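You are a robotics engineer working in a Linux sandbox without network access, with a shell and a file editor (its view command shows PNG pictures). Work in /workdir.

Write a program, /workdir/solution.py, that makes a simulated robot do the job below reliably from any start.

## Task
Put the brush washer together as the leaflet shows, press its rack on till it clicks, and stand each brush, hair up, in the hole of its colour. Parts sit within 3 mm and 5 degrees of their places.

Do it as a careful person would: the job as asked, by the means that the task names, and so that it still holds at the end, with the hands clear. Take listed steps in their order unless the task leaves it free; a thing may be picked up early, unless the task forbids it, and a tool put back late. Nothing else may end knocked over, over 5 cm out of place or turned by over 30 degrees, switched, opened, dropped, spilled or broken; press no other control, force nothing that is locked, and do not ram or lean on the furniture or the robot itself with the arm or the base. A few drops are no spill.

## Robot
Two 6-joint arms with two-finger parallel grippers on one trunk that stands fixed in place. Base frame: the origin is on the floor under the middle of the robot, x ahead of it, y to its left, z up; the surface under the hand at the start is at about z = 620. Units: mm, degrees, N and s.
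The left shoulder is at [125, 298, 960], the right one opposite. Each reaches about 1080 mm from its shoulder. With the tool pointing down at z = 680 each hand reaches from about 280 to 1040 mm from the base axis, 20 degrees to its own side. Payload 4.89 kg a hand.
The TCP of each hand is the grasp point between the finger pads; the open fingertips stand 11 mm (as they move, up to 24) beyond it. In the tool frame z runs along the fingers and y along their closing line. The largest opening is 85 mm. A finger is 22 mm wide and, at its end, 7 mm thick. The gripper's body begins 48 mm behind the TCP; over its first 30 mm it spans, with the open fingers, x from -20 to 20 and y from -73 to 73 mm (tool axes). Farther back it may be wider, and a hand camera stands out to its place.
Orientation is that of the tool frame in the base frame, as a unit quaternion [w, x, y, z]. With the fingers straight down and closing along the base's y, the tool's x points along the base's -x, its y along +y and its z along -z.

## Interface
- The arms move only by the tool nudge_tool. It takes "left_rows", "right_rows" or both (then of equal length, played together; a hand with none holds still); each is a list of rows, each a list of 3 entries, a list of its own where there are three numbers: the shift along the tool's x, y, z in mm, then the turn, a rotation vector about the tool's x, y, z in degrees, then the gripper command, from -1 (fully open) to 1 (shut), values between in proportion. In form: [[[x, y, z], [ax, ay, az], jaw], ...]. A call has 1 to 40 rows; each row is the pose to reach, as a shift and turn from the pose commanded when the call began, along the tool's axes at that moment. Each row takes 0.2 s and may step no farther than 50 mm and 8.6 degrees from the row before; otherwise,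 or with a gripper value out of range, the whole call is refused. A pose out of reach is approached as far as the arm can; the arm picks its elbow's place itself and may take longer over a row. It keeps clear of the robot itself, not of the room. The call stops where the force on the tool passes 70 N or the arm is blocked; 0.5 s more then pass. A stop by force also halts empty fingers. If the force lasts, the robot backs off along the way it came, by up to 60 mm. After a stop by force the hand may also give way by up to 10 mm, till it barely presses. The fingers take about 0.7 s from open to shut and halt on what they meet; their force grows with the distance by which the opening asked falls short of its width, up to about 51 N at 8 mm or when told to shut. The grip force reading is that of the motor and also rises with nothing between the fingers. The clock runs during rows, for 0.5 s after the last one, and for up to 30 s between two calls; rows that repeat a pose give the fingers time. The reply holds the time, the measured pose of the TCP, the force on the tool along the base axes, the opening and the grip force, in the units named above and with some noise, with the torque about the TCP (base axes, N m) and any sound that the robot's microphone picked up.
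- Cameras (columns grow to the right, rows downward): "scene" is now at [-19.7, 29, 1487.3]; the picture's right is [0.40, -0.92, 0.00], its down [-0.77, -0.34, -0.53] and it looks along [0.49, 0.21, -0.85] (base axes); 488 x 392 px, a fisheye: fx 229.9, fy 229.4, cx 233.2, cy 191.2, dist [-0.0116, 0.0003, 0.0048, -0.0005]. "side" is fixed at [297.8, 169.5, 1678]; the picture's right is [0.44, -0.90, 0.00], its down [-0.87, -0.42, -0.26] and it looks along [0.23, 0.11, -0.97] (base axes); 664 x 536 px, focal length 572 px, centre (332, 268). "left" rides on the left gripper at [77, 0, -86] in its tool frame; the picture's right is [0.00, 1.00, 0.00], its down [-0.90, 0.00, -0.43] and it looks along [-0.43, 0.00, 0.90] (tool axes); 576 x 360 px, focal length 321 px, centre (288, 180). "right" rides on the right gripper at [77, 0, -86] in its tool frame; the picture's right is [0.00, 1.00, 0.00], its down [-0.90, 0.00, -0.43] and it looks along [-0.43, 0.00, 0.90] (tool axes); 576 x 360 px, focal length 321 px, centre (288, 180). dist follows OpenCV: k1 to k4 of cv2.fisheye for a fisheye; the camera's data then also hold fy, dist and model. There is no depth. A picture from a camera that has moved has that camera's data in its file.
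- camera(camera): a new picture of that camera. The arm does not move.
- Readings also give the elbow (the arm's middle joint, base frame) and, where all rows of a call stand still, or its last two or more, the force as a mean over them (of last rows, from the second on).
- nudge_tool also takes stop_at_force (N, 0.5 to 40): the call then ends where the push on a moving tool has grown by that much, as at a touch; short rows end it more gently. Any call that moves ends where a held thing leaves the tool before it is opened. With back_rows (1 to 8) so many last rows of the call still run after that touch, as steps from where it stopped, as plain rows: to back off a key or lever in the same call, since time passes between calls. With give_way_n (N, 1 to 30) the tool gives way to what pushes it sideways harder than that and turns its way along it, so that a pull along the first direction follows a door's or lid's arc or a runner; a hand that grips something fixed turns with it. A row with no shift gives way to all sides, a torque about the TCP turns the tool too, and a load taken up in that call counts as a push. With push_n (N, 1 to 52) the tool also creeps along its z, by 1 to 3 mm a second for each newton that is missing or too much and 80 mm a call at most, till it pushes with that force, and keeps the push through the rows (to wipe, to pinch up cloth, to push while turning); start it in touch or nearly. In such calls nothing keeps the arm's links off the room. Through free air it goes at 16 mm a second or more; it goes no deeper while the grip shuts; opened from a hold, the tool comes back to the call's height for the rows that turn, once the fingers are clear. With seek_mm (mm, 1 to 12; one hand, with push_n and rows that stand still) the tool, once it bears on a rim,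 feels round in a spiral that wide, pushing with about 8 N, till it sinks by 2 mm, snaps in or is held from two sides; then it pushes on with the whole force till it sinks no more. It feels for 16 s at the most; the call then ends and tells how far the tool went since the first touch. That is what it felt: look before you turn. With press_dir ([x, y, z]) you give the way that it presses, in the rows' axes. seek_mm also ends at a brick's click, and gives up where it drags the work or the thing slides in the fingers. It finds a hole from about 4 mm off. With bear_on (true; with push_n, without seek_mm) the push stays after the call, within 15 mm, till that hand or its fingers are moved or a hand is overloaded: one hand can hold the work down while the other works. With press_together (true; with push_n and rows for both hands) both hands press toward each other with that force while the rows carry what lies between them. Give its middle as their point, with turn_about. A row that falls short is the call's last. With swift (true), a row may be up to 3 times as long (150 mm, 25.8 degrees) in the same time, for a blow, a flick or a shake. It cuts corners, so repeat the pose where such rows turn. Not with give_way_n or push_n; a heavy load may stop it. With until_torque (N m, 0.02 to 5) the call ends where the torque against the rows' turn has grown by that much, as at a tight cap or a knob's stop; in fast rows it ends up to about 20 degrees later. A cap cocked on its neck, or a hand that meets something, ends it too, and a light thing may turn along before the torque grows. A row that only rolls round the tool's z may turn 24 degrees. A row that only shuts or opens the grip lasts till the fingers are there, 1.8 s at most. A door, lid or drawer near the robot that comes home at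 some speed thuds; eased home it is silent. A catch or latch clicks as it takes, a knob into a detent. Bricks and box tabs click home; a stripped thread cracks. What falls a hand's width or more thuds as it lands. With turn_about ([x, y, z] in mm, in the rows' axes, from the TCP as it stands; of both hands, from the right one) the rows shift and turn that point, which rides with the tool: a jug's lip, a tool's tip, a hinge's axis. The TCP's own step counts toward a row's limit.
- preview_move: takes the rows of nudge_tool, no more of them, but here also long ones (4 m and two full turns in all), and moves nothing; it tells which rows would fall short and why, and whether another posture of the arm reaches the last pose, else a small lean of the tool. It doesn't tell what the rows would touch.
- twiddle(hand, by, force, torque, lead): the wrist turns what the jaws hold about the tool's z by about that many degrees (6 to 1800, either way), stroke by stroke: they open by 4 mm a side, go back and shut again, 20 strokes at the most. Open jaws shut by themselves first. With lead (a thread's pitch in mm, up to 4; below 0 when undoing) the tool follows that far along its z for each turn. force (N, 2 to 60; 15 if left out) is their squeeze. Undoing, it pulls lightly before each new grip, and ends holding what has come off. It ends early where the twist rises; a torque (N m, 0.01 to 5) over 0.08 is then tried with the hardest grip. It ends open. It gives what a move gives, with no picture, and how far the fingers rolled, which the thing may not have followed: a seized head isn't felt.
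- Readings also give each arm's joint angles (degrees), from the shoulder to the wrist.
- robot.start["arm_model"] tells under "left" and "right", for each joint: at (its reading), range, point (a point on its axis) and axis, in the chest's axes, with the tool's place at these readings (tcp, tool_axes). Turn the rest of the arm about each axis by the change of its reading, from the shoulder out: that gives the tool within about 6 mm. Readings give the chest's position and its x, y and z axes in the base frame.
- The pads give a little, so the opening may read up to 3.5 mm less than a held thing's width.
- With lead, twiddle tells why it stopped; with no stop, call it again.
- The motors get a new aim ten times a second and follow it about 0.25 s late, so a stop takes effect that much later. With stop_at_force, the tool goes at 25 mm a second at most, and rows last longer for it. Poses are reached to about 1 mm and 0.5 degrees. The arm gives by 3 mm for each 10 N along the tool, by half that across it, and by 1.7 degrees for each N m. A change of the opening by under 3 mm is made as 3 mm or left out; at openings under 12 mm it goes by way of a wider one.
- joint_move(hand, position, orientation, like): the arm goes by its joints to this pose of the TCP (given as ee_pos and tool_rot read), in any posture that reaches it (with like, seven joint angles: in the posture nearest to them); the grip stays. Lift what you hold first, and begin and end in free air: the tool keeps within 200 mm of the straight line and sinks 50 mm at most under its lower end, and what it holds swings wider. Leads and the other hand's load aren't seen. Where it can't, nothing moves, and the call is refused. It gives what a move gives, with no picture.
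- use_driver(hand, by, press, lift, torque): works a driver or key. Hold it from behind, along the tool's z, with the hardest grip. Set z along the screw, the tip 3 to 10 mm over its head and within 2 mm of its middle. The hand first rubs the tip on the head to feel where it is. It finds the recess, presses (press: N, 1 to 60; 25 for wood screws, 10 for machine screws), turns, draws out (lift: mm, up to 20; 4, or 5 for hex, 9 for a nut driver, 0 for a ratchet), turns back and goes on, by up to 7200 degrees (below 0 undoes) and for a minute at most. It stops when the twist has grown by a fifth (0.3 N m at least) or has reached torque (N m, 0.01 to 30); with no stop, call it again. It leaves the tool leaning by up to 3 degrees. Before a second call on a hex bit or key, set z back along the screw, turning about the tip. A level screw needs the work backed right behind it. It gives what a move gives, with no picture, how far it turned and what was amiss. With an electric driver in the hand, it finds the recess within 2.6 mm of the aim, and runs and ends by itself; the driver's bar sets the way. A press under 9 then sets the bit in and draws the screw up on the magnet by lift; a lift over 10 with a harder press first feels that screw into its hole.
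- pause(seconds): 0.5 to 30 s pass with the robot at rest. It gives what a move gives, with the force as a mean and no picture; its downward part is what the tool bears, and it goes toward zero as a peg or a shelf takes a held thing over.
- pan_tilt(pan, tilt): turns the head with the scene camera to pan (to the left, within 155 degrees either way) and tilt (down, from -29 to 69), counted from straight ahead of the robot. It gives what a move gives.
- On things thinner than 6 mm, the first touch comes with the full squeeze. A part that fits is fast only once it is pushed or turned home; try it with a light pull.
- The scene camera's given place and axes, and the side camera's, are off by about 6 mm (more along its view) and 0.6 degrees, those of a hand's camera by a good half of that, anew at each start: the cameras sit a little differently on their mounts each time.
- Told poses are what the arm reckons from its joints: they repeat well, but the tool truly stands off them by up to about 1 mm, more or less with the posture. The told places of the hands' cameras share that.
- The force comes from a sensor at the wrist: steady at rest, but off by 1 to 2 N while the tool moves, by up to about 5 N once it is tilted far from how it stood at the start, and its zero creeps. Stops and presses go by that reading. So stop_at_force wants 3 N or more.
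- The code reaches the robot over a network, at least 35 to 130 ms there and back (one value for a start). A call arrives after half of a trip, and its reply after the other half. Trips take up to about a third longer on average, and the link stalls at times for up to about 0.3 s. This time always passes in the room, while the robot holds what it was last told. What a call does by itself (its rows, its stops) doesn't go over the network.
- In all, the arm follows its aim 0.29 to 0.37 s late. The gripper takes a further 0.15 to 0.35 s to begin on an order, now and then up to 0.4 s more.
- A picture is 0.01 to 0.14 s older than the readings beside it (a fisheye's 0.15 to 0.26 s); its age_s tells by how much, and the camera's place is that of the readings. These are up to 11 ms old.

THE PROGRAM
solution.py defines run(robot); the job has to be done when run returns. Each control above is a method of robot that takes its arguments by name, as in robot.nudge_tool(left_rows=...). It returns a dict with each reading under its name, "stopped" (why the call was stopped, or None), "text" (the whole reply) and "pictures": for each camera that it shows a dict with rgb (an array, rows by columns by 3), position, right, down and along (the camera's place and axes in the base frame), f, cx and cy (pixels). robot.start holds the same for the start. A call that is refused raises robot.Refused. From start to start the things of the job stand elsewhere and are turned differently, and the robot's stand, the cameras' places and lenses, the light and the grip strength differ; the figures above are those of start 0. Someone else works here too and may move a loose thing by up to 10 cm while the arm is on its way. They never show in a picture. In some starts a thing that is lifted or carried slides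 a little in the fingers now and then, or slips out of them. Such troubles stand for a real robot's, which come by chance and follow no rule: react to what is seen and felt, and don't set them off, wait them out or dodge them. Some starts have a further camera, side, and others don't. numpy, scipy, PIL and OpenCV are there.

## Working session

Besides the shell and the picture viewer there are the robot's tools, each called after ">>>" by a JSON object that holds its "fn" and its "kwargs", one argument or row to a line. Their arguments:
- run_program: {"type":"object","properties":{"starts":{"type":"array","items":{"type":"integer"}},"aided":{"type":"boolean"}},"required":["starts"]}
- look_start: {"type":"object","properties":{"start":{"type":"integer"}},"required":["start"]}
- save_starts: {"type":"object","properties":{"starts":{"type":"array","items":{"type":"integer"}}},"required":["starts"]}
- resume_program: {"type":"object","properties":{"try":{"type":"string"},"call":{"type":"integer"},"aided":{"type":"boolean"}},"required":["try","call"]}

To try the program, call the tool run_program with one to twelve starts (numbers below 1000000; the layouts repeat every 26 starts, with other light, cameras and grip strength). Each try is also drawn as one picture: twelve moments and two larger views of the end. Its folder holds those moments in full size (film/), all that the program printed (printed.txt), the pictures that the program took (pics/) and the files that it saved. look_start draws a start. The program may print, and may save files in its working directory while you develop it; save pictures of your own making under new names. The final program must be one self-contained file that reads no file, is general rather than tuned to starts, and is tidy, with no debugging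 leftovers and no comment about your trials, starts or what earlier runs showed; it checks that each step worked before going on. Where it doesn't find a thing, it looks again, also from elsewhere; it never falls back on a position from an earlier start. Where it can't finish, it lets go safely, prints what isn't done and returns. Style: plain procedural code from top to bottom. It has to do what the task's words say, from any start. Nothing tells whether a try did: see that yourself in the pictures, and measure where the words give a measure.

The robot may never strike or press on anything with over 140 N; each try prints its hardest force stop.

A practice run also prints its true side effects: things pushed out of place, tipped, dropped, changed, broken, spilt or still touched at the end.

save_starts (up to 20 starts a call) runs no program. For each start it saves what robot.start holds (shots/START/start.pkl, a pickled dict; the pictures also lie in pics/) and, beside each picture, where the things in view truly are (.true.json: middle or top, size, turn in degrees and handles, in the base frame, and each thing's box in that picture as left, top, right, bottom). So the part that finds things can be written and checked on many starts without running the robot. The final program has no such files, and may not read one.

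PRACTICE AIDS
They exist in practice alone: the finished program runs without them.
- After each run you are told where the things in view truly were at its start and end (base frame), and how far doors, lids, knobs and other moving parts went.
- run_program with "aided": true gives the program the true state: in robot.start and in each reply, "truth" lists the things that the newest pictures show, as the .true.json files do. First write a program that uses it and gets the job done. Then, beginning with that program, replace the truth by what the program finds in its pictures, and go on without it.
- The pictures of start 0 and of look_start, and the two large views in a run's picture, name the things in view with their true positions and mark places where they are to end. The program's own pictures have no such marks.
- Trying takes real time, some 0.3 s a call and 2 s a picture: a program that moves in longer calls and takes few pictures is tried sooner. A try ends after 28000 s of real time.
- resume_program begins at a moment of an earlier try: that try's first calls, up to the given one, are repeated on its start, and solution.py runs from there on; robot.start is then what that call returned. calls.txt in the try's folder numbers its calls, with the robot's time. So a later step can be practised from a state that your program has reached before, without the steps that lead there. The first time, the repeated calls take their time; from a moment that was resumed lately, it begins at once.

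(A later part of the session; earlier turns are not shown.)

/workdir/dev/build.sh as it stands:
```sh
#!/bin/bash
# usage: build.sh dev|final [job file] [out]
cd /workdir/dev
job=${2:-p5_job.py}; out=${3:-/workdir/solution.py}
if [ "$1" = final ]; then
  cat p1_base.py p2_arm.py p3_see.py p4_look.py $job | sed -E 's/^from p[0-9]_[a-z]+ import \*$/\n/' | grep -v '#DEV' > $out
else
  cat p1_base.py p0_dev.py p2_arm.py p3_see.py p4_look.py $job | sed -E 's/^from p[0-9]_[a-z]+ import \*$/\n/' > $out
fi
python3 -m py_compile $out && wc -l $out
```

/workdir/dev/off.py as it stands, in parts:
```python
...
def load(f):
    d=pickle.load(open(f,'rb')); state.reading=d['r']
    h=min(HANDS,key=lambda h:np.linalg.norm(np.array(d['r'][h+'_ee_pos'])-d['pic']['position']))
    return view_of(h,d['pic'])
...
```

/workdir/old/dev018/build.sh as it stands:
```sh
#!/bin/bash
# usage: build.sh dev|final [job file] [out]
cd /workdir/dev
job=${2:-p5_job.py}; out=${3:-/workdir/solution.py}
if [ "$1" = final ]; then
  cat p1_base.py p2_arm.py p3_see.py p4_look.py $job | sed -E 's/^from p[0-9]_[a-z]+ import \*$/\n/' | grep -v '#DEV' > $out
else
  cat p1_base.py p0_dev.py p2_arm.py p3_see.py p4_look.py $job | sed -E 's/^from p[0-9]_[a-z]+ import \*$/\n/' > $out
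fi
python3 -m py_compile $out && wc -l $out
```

>>> {"fn": "run_program", "kwargs": {
  "starts": [314,316,318,320,322,323,325,327,329,332,334,336]
}}

```text
start 314: the program ran to its end; ended at 1259 s after 432 calls; force stops 0; side effects: none; picture: runs/034_start314/film.png
truly, at the start (base frame, mm): long divider middle [718.0, 190.0, 672.0], turned 180.0 degrees; short divider middle [633.0, 190.0, 672.0], turned -90.0 degrees; scrub plate middle [579.0, 339.0, 670.0], turned 73.0 degrees; wiper comb middle [506.0, 142.0, 644.0], turned -42.0 degrees; flat wash brush middle [605.0, -321.0, 649.0], turned -90.0 degrees; stippling brush middle [605.0, -259.0, 649.0], turned -90.0 degrees; pointed brush middle [605.0, -381.0, 649.0], turned -90.0 degrees; brush rack middle [783.0, -417.0, 646.0], turned 91.0 degrees; brush basin middle [638.0, -50.0, 664.0], turned -90.0 degrees; washer parts board middle [638.0, -50.0, 635.0], turned -90.0 degrees; brush washer leaflet middle [953.0, 41.0, 753.0], turned -93.0 degrees; top plan chest drawer middle [719.0, -50.0, 532.0], slid to 0.0 (shut 0.0, open 613.0)
truly, at the end (base frame, mm): long divider middle [609.0, -53.0, 674.0], turned -90.0 degrees; short divider middle [609.0, -102.0, 674.0], turned 90.0 degrees; scrub plate middle [609.0, 4.0, 675.0], turned -90.0 degrees; wiper comb middle [609.0, -5.0, 702.0], turned -90.0 degrees; flat wash brush middle [719.0, 3.0, 740.0], turned -78.0 degrees; stippling brush middle [722.0, -51.0, 740.0], turned -101.0 degrees; pointed brush middle [720.0, -103.0, 740.0], turned -79.0 degrees; brush rack middle [722.0, -51.0, 667.0], turned -90.0 degrees
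truly, parts that move: top plan chest drawer slides from 0 (shut) to 613 (open) mm: 0 at the start, 0 to 0 on the way, 0 at the end; second plan chest drawer slides from 0 (shut) to 613 (open) mm: 0 at the start, 0 to 0 on the way, 0 at the end; third plan chest drawer slides from 0 (shut) to 613 (open) mm: 0 at the start, 0 to 0 on the way, 0 at the end
The washer is assembled and the brushes stand in it.

start 316: the program ran to its end; ended at 1206 s after 437 calls; force stops 0; side effects: none; picture: runs/034_start316/film.png
truly, at the start (base frame, mm): long divider middle [718.0, 240.0, 672.0], turned 180.0 degrees; short divider middle [633.0, 240.0, 672.0], turned -90.0 degrees; scrub plate middle [685.0, 388.0, 670.0], turned -94.0 degrees; wiper comb middle [485.0, 307.0, 644.0], turned -39.0 degrees; flat wash brush middle [606.0, -271.0, 649.0], turned -90.0 degrees; stippling brush middle [605.0, -209.0, 649.0], turned -90.0 degrees; pointed brush middle [606.0, -331.0, 649.0], turned -90.0 degrees; brush rack middle [817.0, -354.0, 644.0], turned 119.0 degrees
truly, at the end (base frame, mm): long divider middle [608.0, -2.0, 674.0], turned -90.0 degrees; short divider middle [608.0, -51.0, 674.0], turned 90.0 degrees; scrub plate middle [608.0, 54.0, 675.0], turned -90.0 degrees; wiper comb middle [608.0, 45.0, 702.0], turned -90.0 degrees; flat wash brush middle [720.0, 53.0, 740.0], turned -78.0 degrees; stippling brush middle [721.0, -1.0, 740.0], turned -101.0 degrees; pointed brush middle [719.0, -49.0, 740.0], turned -79.0 degrees; brush rack middle [721.0, 1.0, 667.0], turned -90.0 degrees
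truly, parts that move: top plan chest drawer slides from 0 (shut) to 613 (open) mm: 0 at the start, 0 to 0 on the way, 0 at the end; second plan chest drawer slides from 0 (shut) to 613 (open) mm: 0 at the start, 0 to 0 on the way, 0 at the end; third plan chest drawer slides from 0 (shut) to 613 (open) mm: 0 at the start, 0 to 0 on the way, 0 at the end
Trying again, since the rack was no longer where it had been.
The washer is assembled and the brushes stand in it.

start 318: the program ran to its end; ended at 1176 s after 427 calls; force stops 0; side effects: none; picture: runs/034_start318/film.png
truly, at the start (base frame, mm): long divider middle [718.0, 240.0, 672.0], turned 180.0 degrees; short divider middle [633.0, 240.0, 672.0], turned -90.0 degrees; scrub plate middle [636.0, 396.0, 670.0], turned -9.0 degrees; wiper comb middle [503.0, 312.0, 644.0], turned -141.0 degrees; flat wash brush middle [605.0, -271.0, 649.0], turned -90.0 degrees; stippling brush middle [605.0, -209.0, 649.0], turned -90.0 degrees; pointed brush middle [605.0, -331.0, 649.0], turned -90.0 degrees; brush rack middle [797.0, -316.0, 646.0], turned -4.0 degrees; brush basin middle [638.0, 0.0, 664.0], turned -90.0 degrees; washer parts board middle [638.0, 0.0, 635.0], turned -90.0 degrees
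truly, at the end (base frame, mm): long divider middle [609.0, -2.0, 674.0], turned -90.0 degrees; short divider middle [609.0, -51.0, 674.0], turned -90.0 degrees; scrub plate middle [609.0, 55.0, 675.0], turned -90.0 degrees; wiper comb middle [609.0, 46.0, 702.0], turned -90.0 degrees; flat wash brush middle [725.0, 51.0, 740.0], turned -78.0 degrees; stippling brush middle [725.0, 4.0, 740.0], turned -101.0 degrees; pointed brush middle [723.0, -50.0, 740.0], turned -79.0 degrees; brush rack middle [722.0, 2.0, 667.0], turned -90.0 degrees
truly, parts that move: top plan chest drawer slides from 0 (shut) to 613 (open) mm: 0 at the start, 0 to 0 on the way, 0 at the end; second plan chest drawer slides from 0 (shut) to 613 (open) mm: 0 at the start, 0 to 0 on the way, 0 at the end; third plan chest drawer slides from 0 (shut) to 613 (open) mm: 0 at the start, 0 to 0 on the way, 0 at the end
Trying again, since the rack slipped out of the fingers.
The washer is assembled and the brushes stand in it.

start 320: the program ran to its end; ended at 1165 s after 444 calls; force stops 0; side effects: none; picture: runs/034_start320/film.png
truly, at the start (base frame, mm): long divider middle [768.0, 290.0, 672.0], turned 180.0 degrees; short divider middle [683.0, 290.0, 672.0], turned -90.0 degrees; scrub plate middle [758.0, 473.0, 670.0], turned 122.0 degrees; wiper comb middle [501.0, 170.0, 635.0], turned -3.0 degrees; flat wash brush middle [655.0, -221.0, 649.0], turned -90.0 degrees; stippling brush middle [655.0, -159.0, 649.0], turned -90.0 degrees; pointed brush middle [655.0, -281.0, 649.0], turned -90.0 degrees; brush rack middle [787.0, -356.0, 646.0], turned -150.0 degrees; brush basin middle [688.0, 50.0, 664.0], turned -90.0 degrees; washer parts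 board middle [688.0, 50.0, 635.0], turned -90.0 degrees
truly, at the end (base frame, mm): long divider middle [658.0, 47.0, 674.0], turned -90.0 degrees; short divider middle [658.0, -3.0, 674.0], turned -90.0 degrees; scrub plate middle [657.0, 104.0, 675.0], turned -90.0 degrees; wiper comb middle [658.0, 94.0, 702.0], turned -90.0 degrees; flat wash brush middle [770.0, 102.0, 740.0], turned -78.0 degrees; stippling brush middle [771.0, 50.0, 740.0], turned -101.0 degrees; pointed brush middle [769.0, -1.0, 740.0], turned -78.0 degrees; brush rack middle [771.0, 50.0, 667.0], turned -90.0 degrees
truly, parts that move: top plan chest drawer slides from 0 (shut) to 613 (open) mm: 0 at the start, 0 to 0 on the way, 0 at the end; second plan chest drawer slides from 0 (shut) to 613 (open) mm: 0 at the start, 0 to 0 on the way, 0 at the end; third plan chest drawer slides from 0 (shut) to 613 (open) mm: 0 at the start, 0 to 0 on the way, 0 at the end
The washer is assembled and the brushes stand in it.

start 322: the program ran to its end; ended at 1183 s after 418 calls; force stops 0; side effects: none; picture: runs/034_start322/film.png
truly, at the start (base frame, mm): long divider middle [718.0, 440.0, 672.0], turned 180.0 degrees; short divider middle [633.0, 440.0, 672.0], turned -90.0 degrees; scrub plate middle [653.0, 620.0, 670.0], turned -105.0 degrees; wiper comb middle [528.0, 420.0, 644.0], turned -89.0 degrees; flat wash brush middle [605.0, -71.0, 649.0], turned -90.0 degrees; stippling brush middle [605.0, -9.0, 649.0], turned -90.0 degrees; pointed brush middle [605.0, -131.0, 649.0], turned -90.0 degrees; brush rack middle [814.0, -85.0, 645.0], turned 30.0 degrees; brush basin middle [638.0, 200.0, 664.0], turned -90.0 degrees; washer parts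 board middle [638.0, 200.0, 635.0], turned -90.0 degrees
truly, at the end (base frame, mm): long divider middle [608.0, 197.0, 674.0], turned -90.0 degrees; short divider middle [608.0, 148.0, 674.0], turned -90.0 degrees; scrub plate middle [609.0, 254.0, 675.0], turned -90.0 degrees; wiper comb middle [608.0, 244.0, 702.0], turned -90.0 degrees; flat wash brush middle [720.0, 251.0, 740.0], turned -79.0 degrees; stippling brush middle [719.0, 196.0, 740.0], turned -102.0 degrees; pointed brush middle [724.0, 146.0, 740.0], turned -79.0 degrees; brush rack middle [721.0, 199.0, 667.0], turned -90.0 degrees
truly, parts that move: top plan chest drawer slides from 0 (shut) to 613 (open) mm: 0 at the start, 0 to 0 on the way, 0 at the end; second plan chest drawer slides from 0 (shut) to 613 (open) mm: 0 at the start, 0 to 0 on the way, 0 at the end; third plan chest drawer slides from 0 (shut) to 613 (open) mm: 0 at the start, 0 to 0 on the way, 0 at the end
The washer is assembled and the brushes stand in it.

start 323: the program ran to its end; ended at 1030 s after 407 calls; force stops 0; side effects: none; picture: runs/034_start323/film.png
truly, at the start (base frame, mm): long divider middle [718.0, 140.0, 672.0], turned 180.0 degrees; short divider middle [633.0, 140.0, 672.0], turned -90.0 degrees; scrub plate middle [716.0, 318.0, 670.0], turned 20.0 degrees; wiper comb middle [494.0, 159.0, 644.0], turned -35.0 degrees; flat wash brush middle [605.0, -371.0, 649.0], turned -90.0 degrees; stippling brush middle [605.0, -309.0, 649.0], turned -90.0 degrees; pointed brush middle [605.0, -431.0, 649.0], turned -90.0 degrees; brush rack middle [827.0, -419.0, 644.0], turned -55.0 degrees; brush basin middle [638.0, -100.0, 664.0], turned -90.0 degrees;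 washer parts board middle [638.0, -100.0, 635.0], turned -90.0 degrees
truly, at the end (base frame, mm): long divider middle [608.0, -103.0, 674.0], turned -90.0 degrees; short divider middle [607.0, -152.0, 674.0], turned 90.0 degrees; scrub plate middle [609.0, -46.0, 675.0], turned -90.0 degrees; wiper comb middle [608.0, -55.0, 702.0], turned -90.0 degrees; flat wash brush middle [719.0, -48.0, 740.0], turned -79.0 degrees; stippling brush middle [719.0, -100.0, 740.0], turned -100.0 degrees; pointed brush middle [722.0, -152.0, 740.0], turned -79.0 degrees; brush rack middle [721.0, -100.0, 667.0], turned -90.0 degrees
truly, parts that move: top plan chest drawer slides from 0 (shut) to 613 (open) mm: 0 at the start, 0 to 0 on the way, 0 at the end; second plan chest drawer slides from 0 (shut) to 613 (open) mm: 0 at the start, 0 to 0 on the way, 0 at the end; third plan chest drawer slides from 0 (shut) to 613 (open) mm: 0 at the start, 0 to 0 on the way, 0 at the end
The washer is assembled and the brushes stand in it.

start 325: the program ran to its end; ended at 1234 s after 436 calls; force stops 0; side effects: none; picture: runs/034_start325/film.png
truly, at the start (base frame, mm): long divider middle [818.0, 340.0, 672.0], turned 180.0 degrees; short divider middle [733.0, 340.0, 672.0], turned -90.0 degrees; scrub plate middle [771.0, 483.0, 670.0], turned -95.0 degrees; wiper comb middle [608.0, 382.0, 644.0], turned -124.0 degrees; flat wash brush middle [705.0, -171.0, 649.0], turned -90.0 degrees; stippling brush middle [705.0, -109.0, 649.0], turned -90.0 degrees; pointed brush middle [705.0, -231.0, 649.0], turned -90.0 degrees; brush rack middle [943.0, -214.0, 643.0], turned -53.0 degrees; brush basin middle [738.0, 100.0, 664.0], turned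 -90.0 degrees; washer parts board middle [738.0, 100.0, 635.0], turned -90.0 degrees
truly, at the end (base frame, mm): long divider middle [709.0, 97.0, 674.0], turned -90.0 degrees; short divider middle [708.0, 48.0, 674.0], turned -90.0 degrees; scrub plate middle [708.0, 153.0, 675.0], turned -90.0 degrees; wiper comb middle [708.0, 144.0, 702.0], turned -90.0 degrees; flat wash brush middle [820.0, 151.0, 740.0], turned -79.0 degrees; stippling brush middle [825.0, 103.0, 739.0], turned -102.0 degrees; pointed brush middle [820.0, 48.0, 740.0], turned -78.0 degrees; brush rack middle [821.0, 100.0, 667.0], turned -90.0 degrees
truly, parts that move: top plan chest drawer slides from 0 (shut) to 613 (open) mm: 0 at the start, 0 to 0 on the way, 0 at the end; second plan chest drawer slides from 0 (shut) to 613 (open) mm: 0 at the start, 0 to 0 on the way, 0 at the end; third plan chest drawer slides from 0 (shut) to 613 (open) mm: 0 at the start, 0 to 0 on the way, 0 at the end
Trying again, since the scrub plate was no longer where it had been.
Trying again, since the scrub plate slipped out of the fingers.
The washer is assembled and the brushes stand in it.

start 327: the program ran to its end; ended at 1441 s after 493 calls; force stops 0; side effects: none; picture: runs/034_start327/film.png
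truly, at the start (base frame, mm): long divider middle [718.0, 440.0, 672.0], turned 180.0 degrees; short divider middle [633.0, 440.0, 672.0], turned -90.0 degrees; scrub plate middle [650.0, 606.0, 670.0], turned -129.0 degrees; wiper comb middle [515.0, 338.0, 644.0], turned -91.0 degrees; flat wash brush middle [605.0, -71.0, 649.0], turned -90.0 degrees; stippling brush middle [605.0, -9.0, 649.0], turned -90.0 degrees; pointed brush middle [605.0, -131.0, 649.0], turned -90.0 degrees; brush rack middle [609.0, -177.0, 646.0], turned -2.0 degrees; brush basin middle [638.0, 200.0, 664.0], turned -90.0 degrees; washer parts board middle [638.0, 200.0, 635.0], turned -90.0 degrees
truly, at the end (base frame, mm): long divider middle [609.0, 197.0, 674.0], turned -90.0 degrees; short divider middle [609.0, 148.0, 674.0], turned 90.0 degrees; scrub plate middle [609.0, 254.0, 675.0], turned -90.0 degrees; wiper comb middle [608.0, 244.0, 702.0], turned -90.0 degrees; flat wash brush middle [721.0, 252.0, 740.0], turned -79.0 degrees; stippling brush middle [720.0, 200.0, 740.0], turned -102.0 degrees; pointed brush middle [720.0, 147.0, 740.0], turned -79.0 degrees; brush rack middle [721.0, 200.0, 667.0], turned -90.0 degrees
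truly, parts that move: top plan chest drawer slides from 0 (shut) to 613 (open) mm: 0 at the start, 0 to 0 on the way, 0 at the end; second plan chest drawer slides from 0 (shut) to 613 (open) mm: 0 at the start, 0 to 0 on the way, 0 at the end; third plan chest drawer slides from 0 (shut) to 613 (open) mm: 0 at the start, 0 to 0 on the way, 0 at the end
Trying again, since the rack was not gripped.
Trying again, since the rack was not gripped.
The washer is assembled and the brushes stand in it.

start 329: the program ran to its end; ended at 1686 s after 513 calls; force stops 0; side effects: none; picture: runs/034_start329/film.png
truly, at the start (base frame, mm): long divider middle [301.0, 714.0, 672.0], turned -135.0 degrees; short divider middle [241.0, 653.0, 672.0], turned -45.0 degrees; scrub plate middle [174.0, 815.0, 670.0], turned -9.0 degrees; wiper comb middle [262.0, 538.0, 644.0], turned -46.0 degrees; flat wash brush middle [583.0, 273.0, 649.0], turned -45.0 degrees; stippling brush middle [540.0, 317.0, 649.0], turned -45.0 degrees; pointed brush middle [626.0, 231.0, 649.0], turned -45.0 degrees; brush rack middle [664.0, 420.0, 646.0], turned -39.0 degrees
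truly, at the end (base frame, mm): long divider middle [395.0, 464.0, 674.0], turned -45.0 degrees; short divider middle [429.0, 429.0, 674.0], turned 135.0 degrees; scrub plate middle [355.0, 504.0, 675.0], turned -45.0 degrees; wiper comb middle [361.0, 497.0, 702.0], turned -45.0 degrees; flat wash brush middle [433.0, 584.0, 740.0], turned 145.0 degrees; stippling brush middle [469.0, 548.0, 739.0], turned -56.0 degrees; pointed brush middle [511.0, 510.0, 740.0], turned -87.0 degrees; brush rack middle [473.0, 546.0, 667.0], turned -45.0 degrees; dryer switch middle [565.0, -733.0, 798.0], slid to 0.0 (shut 0.0, open 12.0); hair dryer middle [548.0, -773.0, 778.0], turned -135.0 degrees
truly, parts that move: top plan chest drawer slides from 0 (shut) to 613 (open) mm: 0 at the start, 0 to 0 on the way, 0 at the end; second plan chest drawer slides from 0 (shut) to 613 (open) mm: 0 at the start, 0 to 0 on the way, 0 at the end; third plan chest drawer slides from 0 (shut) to 613 (open) mm: 0 at the start, 0 to 0 on the way, 0 at the end; dryer switch slides from 0 (shut) to 12 (open) mm: 0 at the start, 0 to 0 on the way, 0 at the end
Trying again, since the comb was not gripped.
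The washer is assembled and the brushes stand in it.

start 332: the program ran to its end; ended at 1345 s after 449 calls; force stops 0; side effects: none; picture: runs/034_start332/film.png
truly, at the start (base frame, mm): long divider middle [718.0, 240.0, 672.0], turned 180.0 degrees; short divider middle [633.0, 240.0, 672.0], turned -90.0 degrees; scrub plate middle [623.0, 385.0, 670.0], turned -157.0 degrees; wiper comb middle [574.0, 155.0, 644.0], turned -96.0 degrees; flat wash brush middle [605.0, -271.0, 649.0], turned -90.0 degrees; stippling brush middle [605.0, -209.0, 649.0], turned -90.0 degrees; pointed brush middle [605.0, -331.0, 649.0], turned -90.0 degrees; brush rack middle [789.0, -339.0, 646.0], turned -148.0 degrees; brush basin middle [638.0, 0.0, 664.0], turned -90.0 degrees; washer parts board middle [638.0, 0.0, 635.0], turned -90.0 degrees
truly, at the end (base frame, mm): long divider middle [609.0, -2.0, 674.0], turned -90.0 degrees; short divider middle [609.0, -51.0, 674.0], turned -90.0 degrees; scrub plate middle [608.0, 54.0, 675.0], turned -90.0 degrees; wiper comb middle [609.0, 45.0, 702.0], turned -90.0 degrees; flat wash brush middle [720.0, 51.0, 740.0], turned -79.0 degrees; stippling brush middle [724.0, 3.0, 740.0], turned -101.0 degrees; pointed brush middle [725.0, -52.0, 740.0], turned -79.0 degrees; brush rack middle [722.0, 0.0, 667.0], turned -90.0 degrees
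truly, parts that move: top plan chest drawer slides from 0 (shut) to 613 (open) mm: 0 at the start, 0 to 0 on the way, 0 at the end; second plan chest drawer slides from 0 (shut) to 613 (open) mm: 0 at the start, 0 to 0 on the way, 0 at the end; third plan chest drawer slides from 0 (shut) to 613 (open) mm: 0 at the start, 0 to 0 on the way, 0 at the end
The washer is assembled and the brushes stand in it.

start 334: the program ran to its end; ended at 1146 s after 407 calls; force stops 0; side effects: none; picture: runs/034_start334/film.png
truly, at the start (base frame, mm): long divider middle [718.0, 440.0, 672.0], turned 180.0 degrees; short divider middle [633.0, 440.0, 672.0], turned -90.0 degrees; scrub plate middle [573.0, 604.0, 670.0], turned -107.0 degrees; wiper comb middle [741.0, 619.0, 644.0], turned 36.0 degrees; flat wash brush middle [606.0, -71.0, 649.0], turned -90.0 degrees; stippling brush middle [605.0, -9.0, 649.0], turned -90.0 degrees; pointed brush middle [606.0, -131.0, 649.0], turned -90.0 degrees; brush rack middle [822.0, -133.0, 644.0], turned 159.0 degrees; brush basin middle [638.0, 200.0, 664.0], turned -90.0 degrees; washer parts board middle [638.0, 200.0, 635.0], turned -90.0 degrees
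truly, at the end (base frame, mm): long divider middle [608.0, 198.0, 674.0], turned -90.0 degrees; short divider middle [608.0, 148.0, 674.0], turned -90.0 degrees; scrub plate middle [608.0, 254.0, 675.0], turned -90.0 degrees; wiper comb middle [608.0, 245.0, 702.0], turned 90.0 degrees; flat wash brush middle [722.0, 252.0, 740.0], turned -79.0 degrees; stippling brush middle [720.0, 203.0, 740.0], turned -101.0 degrees; pointed brush middle [721.0, 147.0, 740.0], turned -79.0 degrees; brush rack middle [721.0, 200.0, 667.0], turned -90.0 degrees
truly, parts that move: top plan chest drawer slides from 0 (shut) to 613 (open) mm: 0 at the start, 0 to 0 on the way, 0 at the end; second plan chest drawer slides from 0 (shut) to 613 (open) mm: 0 at the start, 0 to 0 on the way, 0 at the end; third plan chest drawer slides from 0 (shut) to 613 (open) mm: 0 at the start, 0 to 0 on the way, 0 at the end
The washer is assembled and the brushes stand in it.

start 336: the program ran to its end; ended at 1033 s after 401 calls; force stops 0; side effects: none; picture: runs/034_start336/film.png
truly, at the start (base frame, mm): long divider middle [718.0, 190.0, 672.0], turned 180.0 degrees; short divider middle [633.0, 190.0, 672.0], turned -90.0 degrees; scrub plate middle [667.0, 364.0, 670.0], turned -11.0 degrees; wiper comb middle [691.0, 82.0, 644.0], turned 87.0 degrees; flat wash brush middle [605.0, -321.0, 649.0], turned -90.0 degrees; stippling brush middle [605.0, -259.0, 649.0], turned -90.0 degrees; pointed brush middle [605.0, -381.0, 649.0], turned -90.0 degrees; brush rack middle [821.0, -327.0, 644.0], turned 9.0 degrees; brush basin middle [638.0, -50.0, 664.0], turned -90.0 degrees; washer parts board middle [638.0, -50.0, 635.0], turned -90.0 degrees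; brush washer leaflet middle [922.0, 7.0, 753.0], turned -90.0 degrees; top plan chest drawer middle [719.0, -50.0, 532.0], slid to 0.0 (shut 0.0, open 613.0)
truly, at the end (base frame, mm): long divider middle [609.0, -53.0, 674.0], turned -90.0 degrees; short divider middle [608.0, -102.0, 674.0], turned -90.0 degrees; scrub plate middle [609.0, 4.0, 675.0], turned -90.0 degrees; wiper comb middle [608.0, -6.0, 702.0], turned -90.0 degrees; flat wash brush middle [722.0, 1.0, 740.0], turned -79.0 degrees; stippling brush middle [722.0, -51.0, 740.0], turned -102.0 degrees; pointed brush middle [719.0, -105.0, 740.0], turned -79.0 degrees; brush rack middle [721.0, -51.0, 667.0], turned -90.0 degrees
truly, parts that move: top plan chest drawer slides from 0 (shut) to 613 (open) mm: 0 at the start, 0 to 0 on the way, 0 at the end; second plan chest drawer slides from 0 (shut) to 613 (open) mm: 0 at the start, 0 to 0 on the way, 0 at the end; third plan chest drawer slides from 0 (shut) to 613 (open) mm: 0 at the start, 0 to 0 on the way, 0 at the end; fourth plan chest drawer slides from 0 (shut) to 613 (open) mm: 0 at the start, 0 to 0 on the way, 0 at the end
The washer is assembled and the brushes stand in it.
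```

```bash
cd /workdir && cmp solution.py old/final_v1.py && echo same && wc -l solution.py && python3 -c "import ast;ast.parse(open('solution.py').read());print('parses')" && grep -nE "open\(|pickle|truth|imwrite|np\.load|\.save\(" solution.py; ls; ls dev; ls -d tries/* 2>/dev/null | tail -15
```

```text
same
1922 solution.py
parses
436:        k = next((k for k in range(len(way) - 1, 1, -1) if is_open([way[0], way[k]])), 1)
445:        if is_open([branch[-1], q]):
448:            if is_open([first[-1], second[-1]]):
474:    def is_open(way):
__pycache__
dev
old
pics
runs
shots
solution.py
start0
a.py
a_.py
b_.py
build.sh
c1.py
e1.py
ed.py
g1.py
g2.pkl
g2.py
g3.py
g4.py
geo.py
geo_base.py
lg.sh
m180.py
mont.py
off.py
ortho.py
p0_dev.py
p1_base.py
p2_arm.py
p3_see.py
p4_look.py
p5_job.py
summ.py
t_board.py
t_drop.py
t_kin.py
t_plan.py
t_push.py
t_search.py
t_search2.py
t_table.py
why.py
x1.py
x2.py
x3.py
x4.py
x_flat.py
x_pass.py
x_prev.py
x_rel.py
xlib.py
```

```bash
cd /workdir; ls runs | tail -20; cat dev/off.py; cat dev/summ.py
```

```text
029_start272
029_start276
029_start281
029_start285
030_start263
031_start276
032_start285
033_start272
034_start314
034_start316
034_start318
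034_start320
034_start322
034_start323
034_start325
034_start327
034_start329
034_start332
034_start334
034_start336
"""offline harness: from off import *"""
import sys,os,pickle,json,glob,time,subprocess
sys.path.insert(0,'/workdir/dev'); sys.path.insert(0,'/tmp')
subprocess.run(['/workdir/dev/build.sh','dev','p5_job.py','/tmp/sol.py'],stdout=subprocess.DEVNULL)
from sol import *
import sol
from mont import mont
np.set_printoptions(precision=2,suppress=True,linewidth=200)
os.makedirs('/tmp/off',exist_ok=True); DEV['dir']='/tmp/off'
for f in glob.glob('/tmp/off/*'): os.remove(f)
def boot(s):
    d=pickle.load(open(f'/workdir/shots/{s}/start.pkl','rb'))
    begin(SimpleNamespace(start=d))
    return d
def truth(s):
    o={}
    for k in (s%26,s):
        for f in glob.glob(f'/workdir/shots/{k}/pics/*.true.json'):
            for t in json.load(open(f))['things']: o[t['name']]=t
    return o
def load(f):
    d=pickle.load(open(f,'rb')); state.reading=d['r']
    h=min(HANDS,key=lambda h:np.linalg.norm(np.array(d['r'][h+'_ee_pos'])-d['pic']['position']))
    return view_of(h,d['pic'])
ALL=list(range(26))+list(range(1001,1021))
def true_board(s):
    t=truth(s)
    if 'brush basin' in t: b=t['brush basin']; return shift(*b['centre'][:2],629)@turn(z=b['yaw']+90)
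    b=t['stippling brush']; return shift(*b['centre'][:2],629)@turn(z=b['yaw']+90)@shift(33,209,0)
TRUE={'basin':'brush basin','comb':'wiper comb','rack':'brush rack','red brush':'flat wash brush','yellow brush':'stippling brush','green brush':'pointed brush'}
def recall(run,c):
    cam,pic,keep=pickle.load(open(f'/workdir/runs/{run}/c{c:03d}.pkl','rb'))
    vars(state).update(keep); return view_of(cam,pic)
PAL={'grey':(200,200,200),'wood':(120,160,200),'red':(0,0,255),'yellow':(0,255,255),'blue':(255,0,0),'teal':(128,128,0),'green':(0,255,0)}
def masks(v):
    im=sum(v.colour[k][...,None]*np.uint8(c) for k,c in PAL.items()); im[v.robot>0]//=2
    return np.concatenate([cv2.rotate(np.uint8(255*(np.clip(v.rgb[:,:,::-1],0,255)/255)**.7),1),cv2.rotate(im,1)],1)
import pickle, json, glob, os,sys
for s in range(20,26):
    d=pickle.load(open(f'shots/{s}/start.pkl','rb'))
    T={}
    for f in glob.glob(f'shots/{s}/pics/*.true.json'):
        for t in json.load(open(f))['things']: T[t['name']]=t
    print('==',s,list(d['pictures']),d['left_ee_pos'],d['right_ee_pos'],d['head pan, tilt'])
    print('   ',d['left_joint angles'],d['right_joint angles'])
    for n in sorted(T):
        t=T[n]
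        if 'size' not in t: print(t); continue
        if any(k in n for k in ('basin','rack','scrub','comb','leaf','long')): print('   ',n,t['centre'],t['yaw'],t['tilt'],t['foot_top_z'])
```

```bash
cd /workdir; ls runs/034_start314; cat runs/034_start314/printed.txt; ls /tmp/*.py 2>/dev/null; grep -n "def " dev/p5_job.py
```

```text
calls.txt
film
film.png
pics
printed.txt
solution.py
The washer is assembled and the brushes stand in it.
/tmp/a.py
/tmp/b.py
/tmp/final.py
/tmp/j.py
/tmp/p3_before.py
/tmp/sol.py
/tmp/t.py
/tmp/t_flat.py
/tmp/t_lamp.py
/tmp/t_lamp2.py
/tmp/t_lamp3.py
34:def pad_contact(name, G, span):
45:def grips(name):
63:def slant(T):
68:def leaning(T):
73:def tightness(hand, checks):
85:def placing_cost(hand, name, grip, T, rise, full, bare):
92:def seats(name):
100:def seat_planner(name):
105:    def best_seat(hand, grip):
116:def suitable_grips(name, T, attitudes):
123:def mistrust(name, grip):
128:def pick_options(name, T, attitudes, onward, patience):
138:    def extra(option):
149:def free_places(name, attitudes):
151:    def poses_at(cost, top, F):
168:def stand_planner(name, attitudes, onward, drop=0):
173:    def best_stand(hand, grip):
174:        def extra(n):
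190:def planners(name):
192:    def leads_on(attitude, later, onward):
207:def ways_to_pick(name):
215:def holder_of(name):
219:def grip_of(hand):
225:def take(hand, name, grip):
257:def let_go(hand):
269:def fetch(name, options):
278:def post_watcher(hand, poses):
288:def check_hold(hand, views):
312:def set_down(hand, T):
316:    def over(height):
330:def put_aside(hand):
348:def pick_cost(name, T, stages):
352:def better_places(name):
357:    def room(step):
373:def way_back(balls, others, way):
381:def push_planner(name, goals):
391:    def best_push(hand, grip, rake=None):
403:        def first_pose(U, step):
406:        def extra(option):
420:def push(hand, name, start, step):
434:def rake_in(name, best_push):
436:    def onward(hand, grip):
461:def bring_within_reach(name):
476:def is_seated(name):
488:def pecks(name):
495:def put_in(hand, name, number):
500:    def seat():
503:    def over(height, aside=np.eye(4)):
506:    def offset():
509:    def lower(height, step, limit):
512:    def watch():
559:def press_rack():
561:    def room_for(option):
585:def advance(name):
608:def recover(name):
619:def fit_part(name):
644:def begin(robot):
661:def look_over():
673:def clear_hands():
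686:def run(robot):
```

```bash
cd /workdir && python3 - <<'E'
import json,glob
for f in sorted(glob.glob('shots/0/pics/*.true.json'))[:1]:
    d=json.load(open(f))
    print(d.keys())
    for t in d['things']: print(t)
    for k in d:
        if k!='things': print(k,d[k])
E
ls start0 start0/pics
```

```text
dict_keys(['time_s', 'things'])
{'name': 'long divider', 'centre': [718.0, 440.0, 672.0], 'size': [9.0, 141.0, 81.0], 'yaw': 180.0, 'tilt': 3, 'foot_top_z': [632.0, 713.0], 'box': [180, 238, 289, 280]}
{'name': 'short divider', 'centre': [633.0, 440.0, 672.0], 'size': [98.0, 4.0, 81.0], 'yaw': -90.0, 'tilt': 0, 'foot_top_z': [632.0, 713.0], 'box': [186, 185, 273, 221]}
{'name': 'scrub plate', 'centre': [646.0, 608.0, 670.0], 'size': [92.0, 139.0, 82.0], 'yaw': -171.0, 'tilt': 0, 'foot_top_z': [629.0, 711.0], 'box': [306, 156, 414, 250]}
{'name': 'wiper comb', 'centre': [497.0, 377.0, 644.0], 'size': [16.0, 166.0, 30.0], 'yaw': 179.0, 'tilt': 0, 'foot_top_z': [629.0, 659.0], 'box': [89, 72, 247, 91]}
{'name': 'flat wash brush', 'centre': [605.0, -71.0, 649.0], 'size': [14.0, 11.0, 195.0], 'yaw': -90.0, 'tilt': 90, 'foot_top_z': [642.0, 656.0]}
{'name': 'stippling brush', 'centre': [605.0, -9.0, 649.0], 'size': [31.0, 11.0, 195.0], 'yaw': -90.0, 'tilt': 90, 'foot_top_z': [640.0, 657.0]}
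{'name': 'pointed brush', 'centre': [605.0, -131.0, 649.0], 'size': [11.0, 11.0, 195.0], 'yaw': -90.0, 'tilt': 90, 'foot_top_z': [642.0, 655.0]}
{'name': 'brush rack', 'centre': [808.0, -92.0, 646.0], 'size': [150.0, 34.0, 62.0], 'yaw': 12.0, 'tilt': 91, 'foot_top_z': [620.0, 671.0]}
{'name': 'brush basin', 'centre': [638.0, 200.0, 664.0], 'size': [210.0, 210.0, 70.0], 'yaw': -90.0, 'tilt': 0, 'foot_top_z': [629.0, 699.0], 'box': [0, 111, 143, 257]}
{'name': 'washer parts board', 'centre': [638.0, 200.0, 635.0], 'size': [880.0, 330.0, 30.0], 'yaw': -90.0, 'tilt': 0, 'foot_top_z': [620.0, 650.0], 'box': [0, 57, 404, 282]}
time_s 0.0
start0:
pics

start0/pics:
000_left.json
000_left.png
000_right.json
000_right.png
000_scene.json
000_scene.png
000_side.json
000_side.png
```

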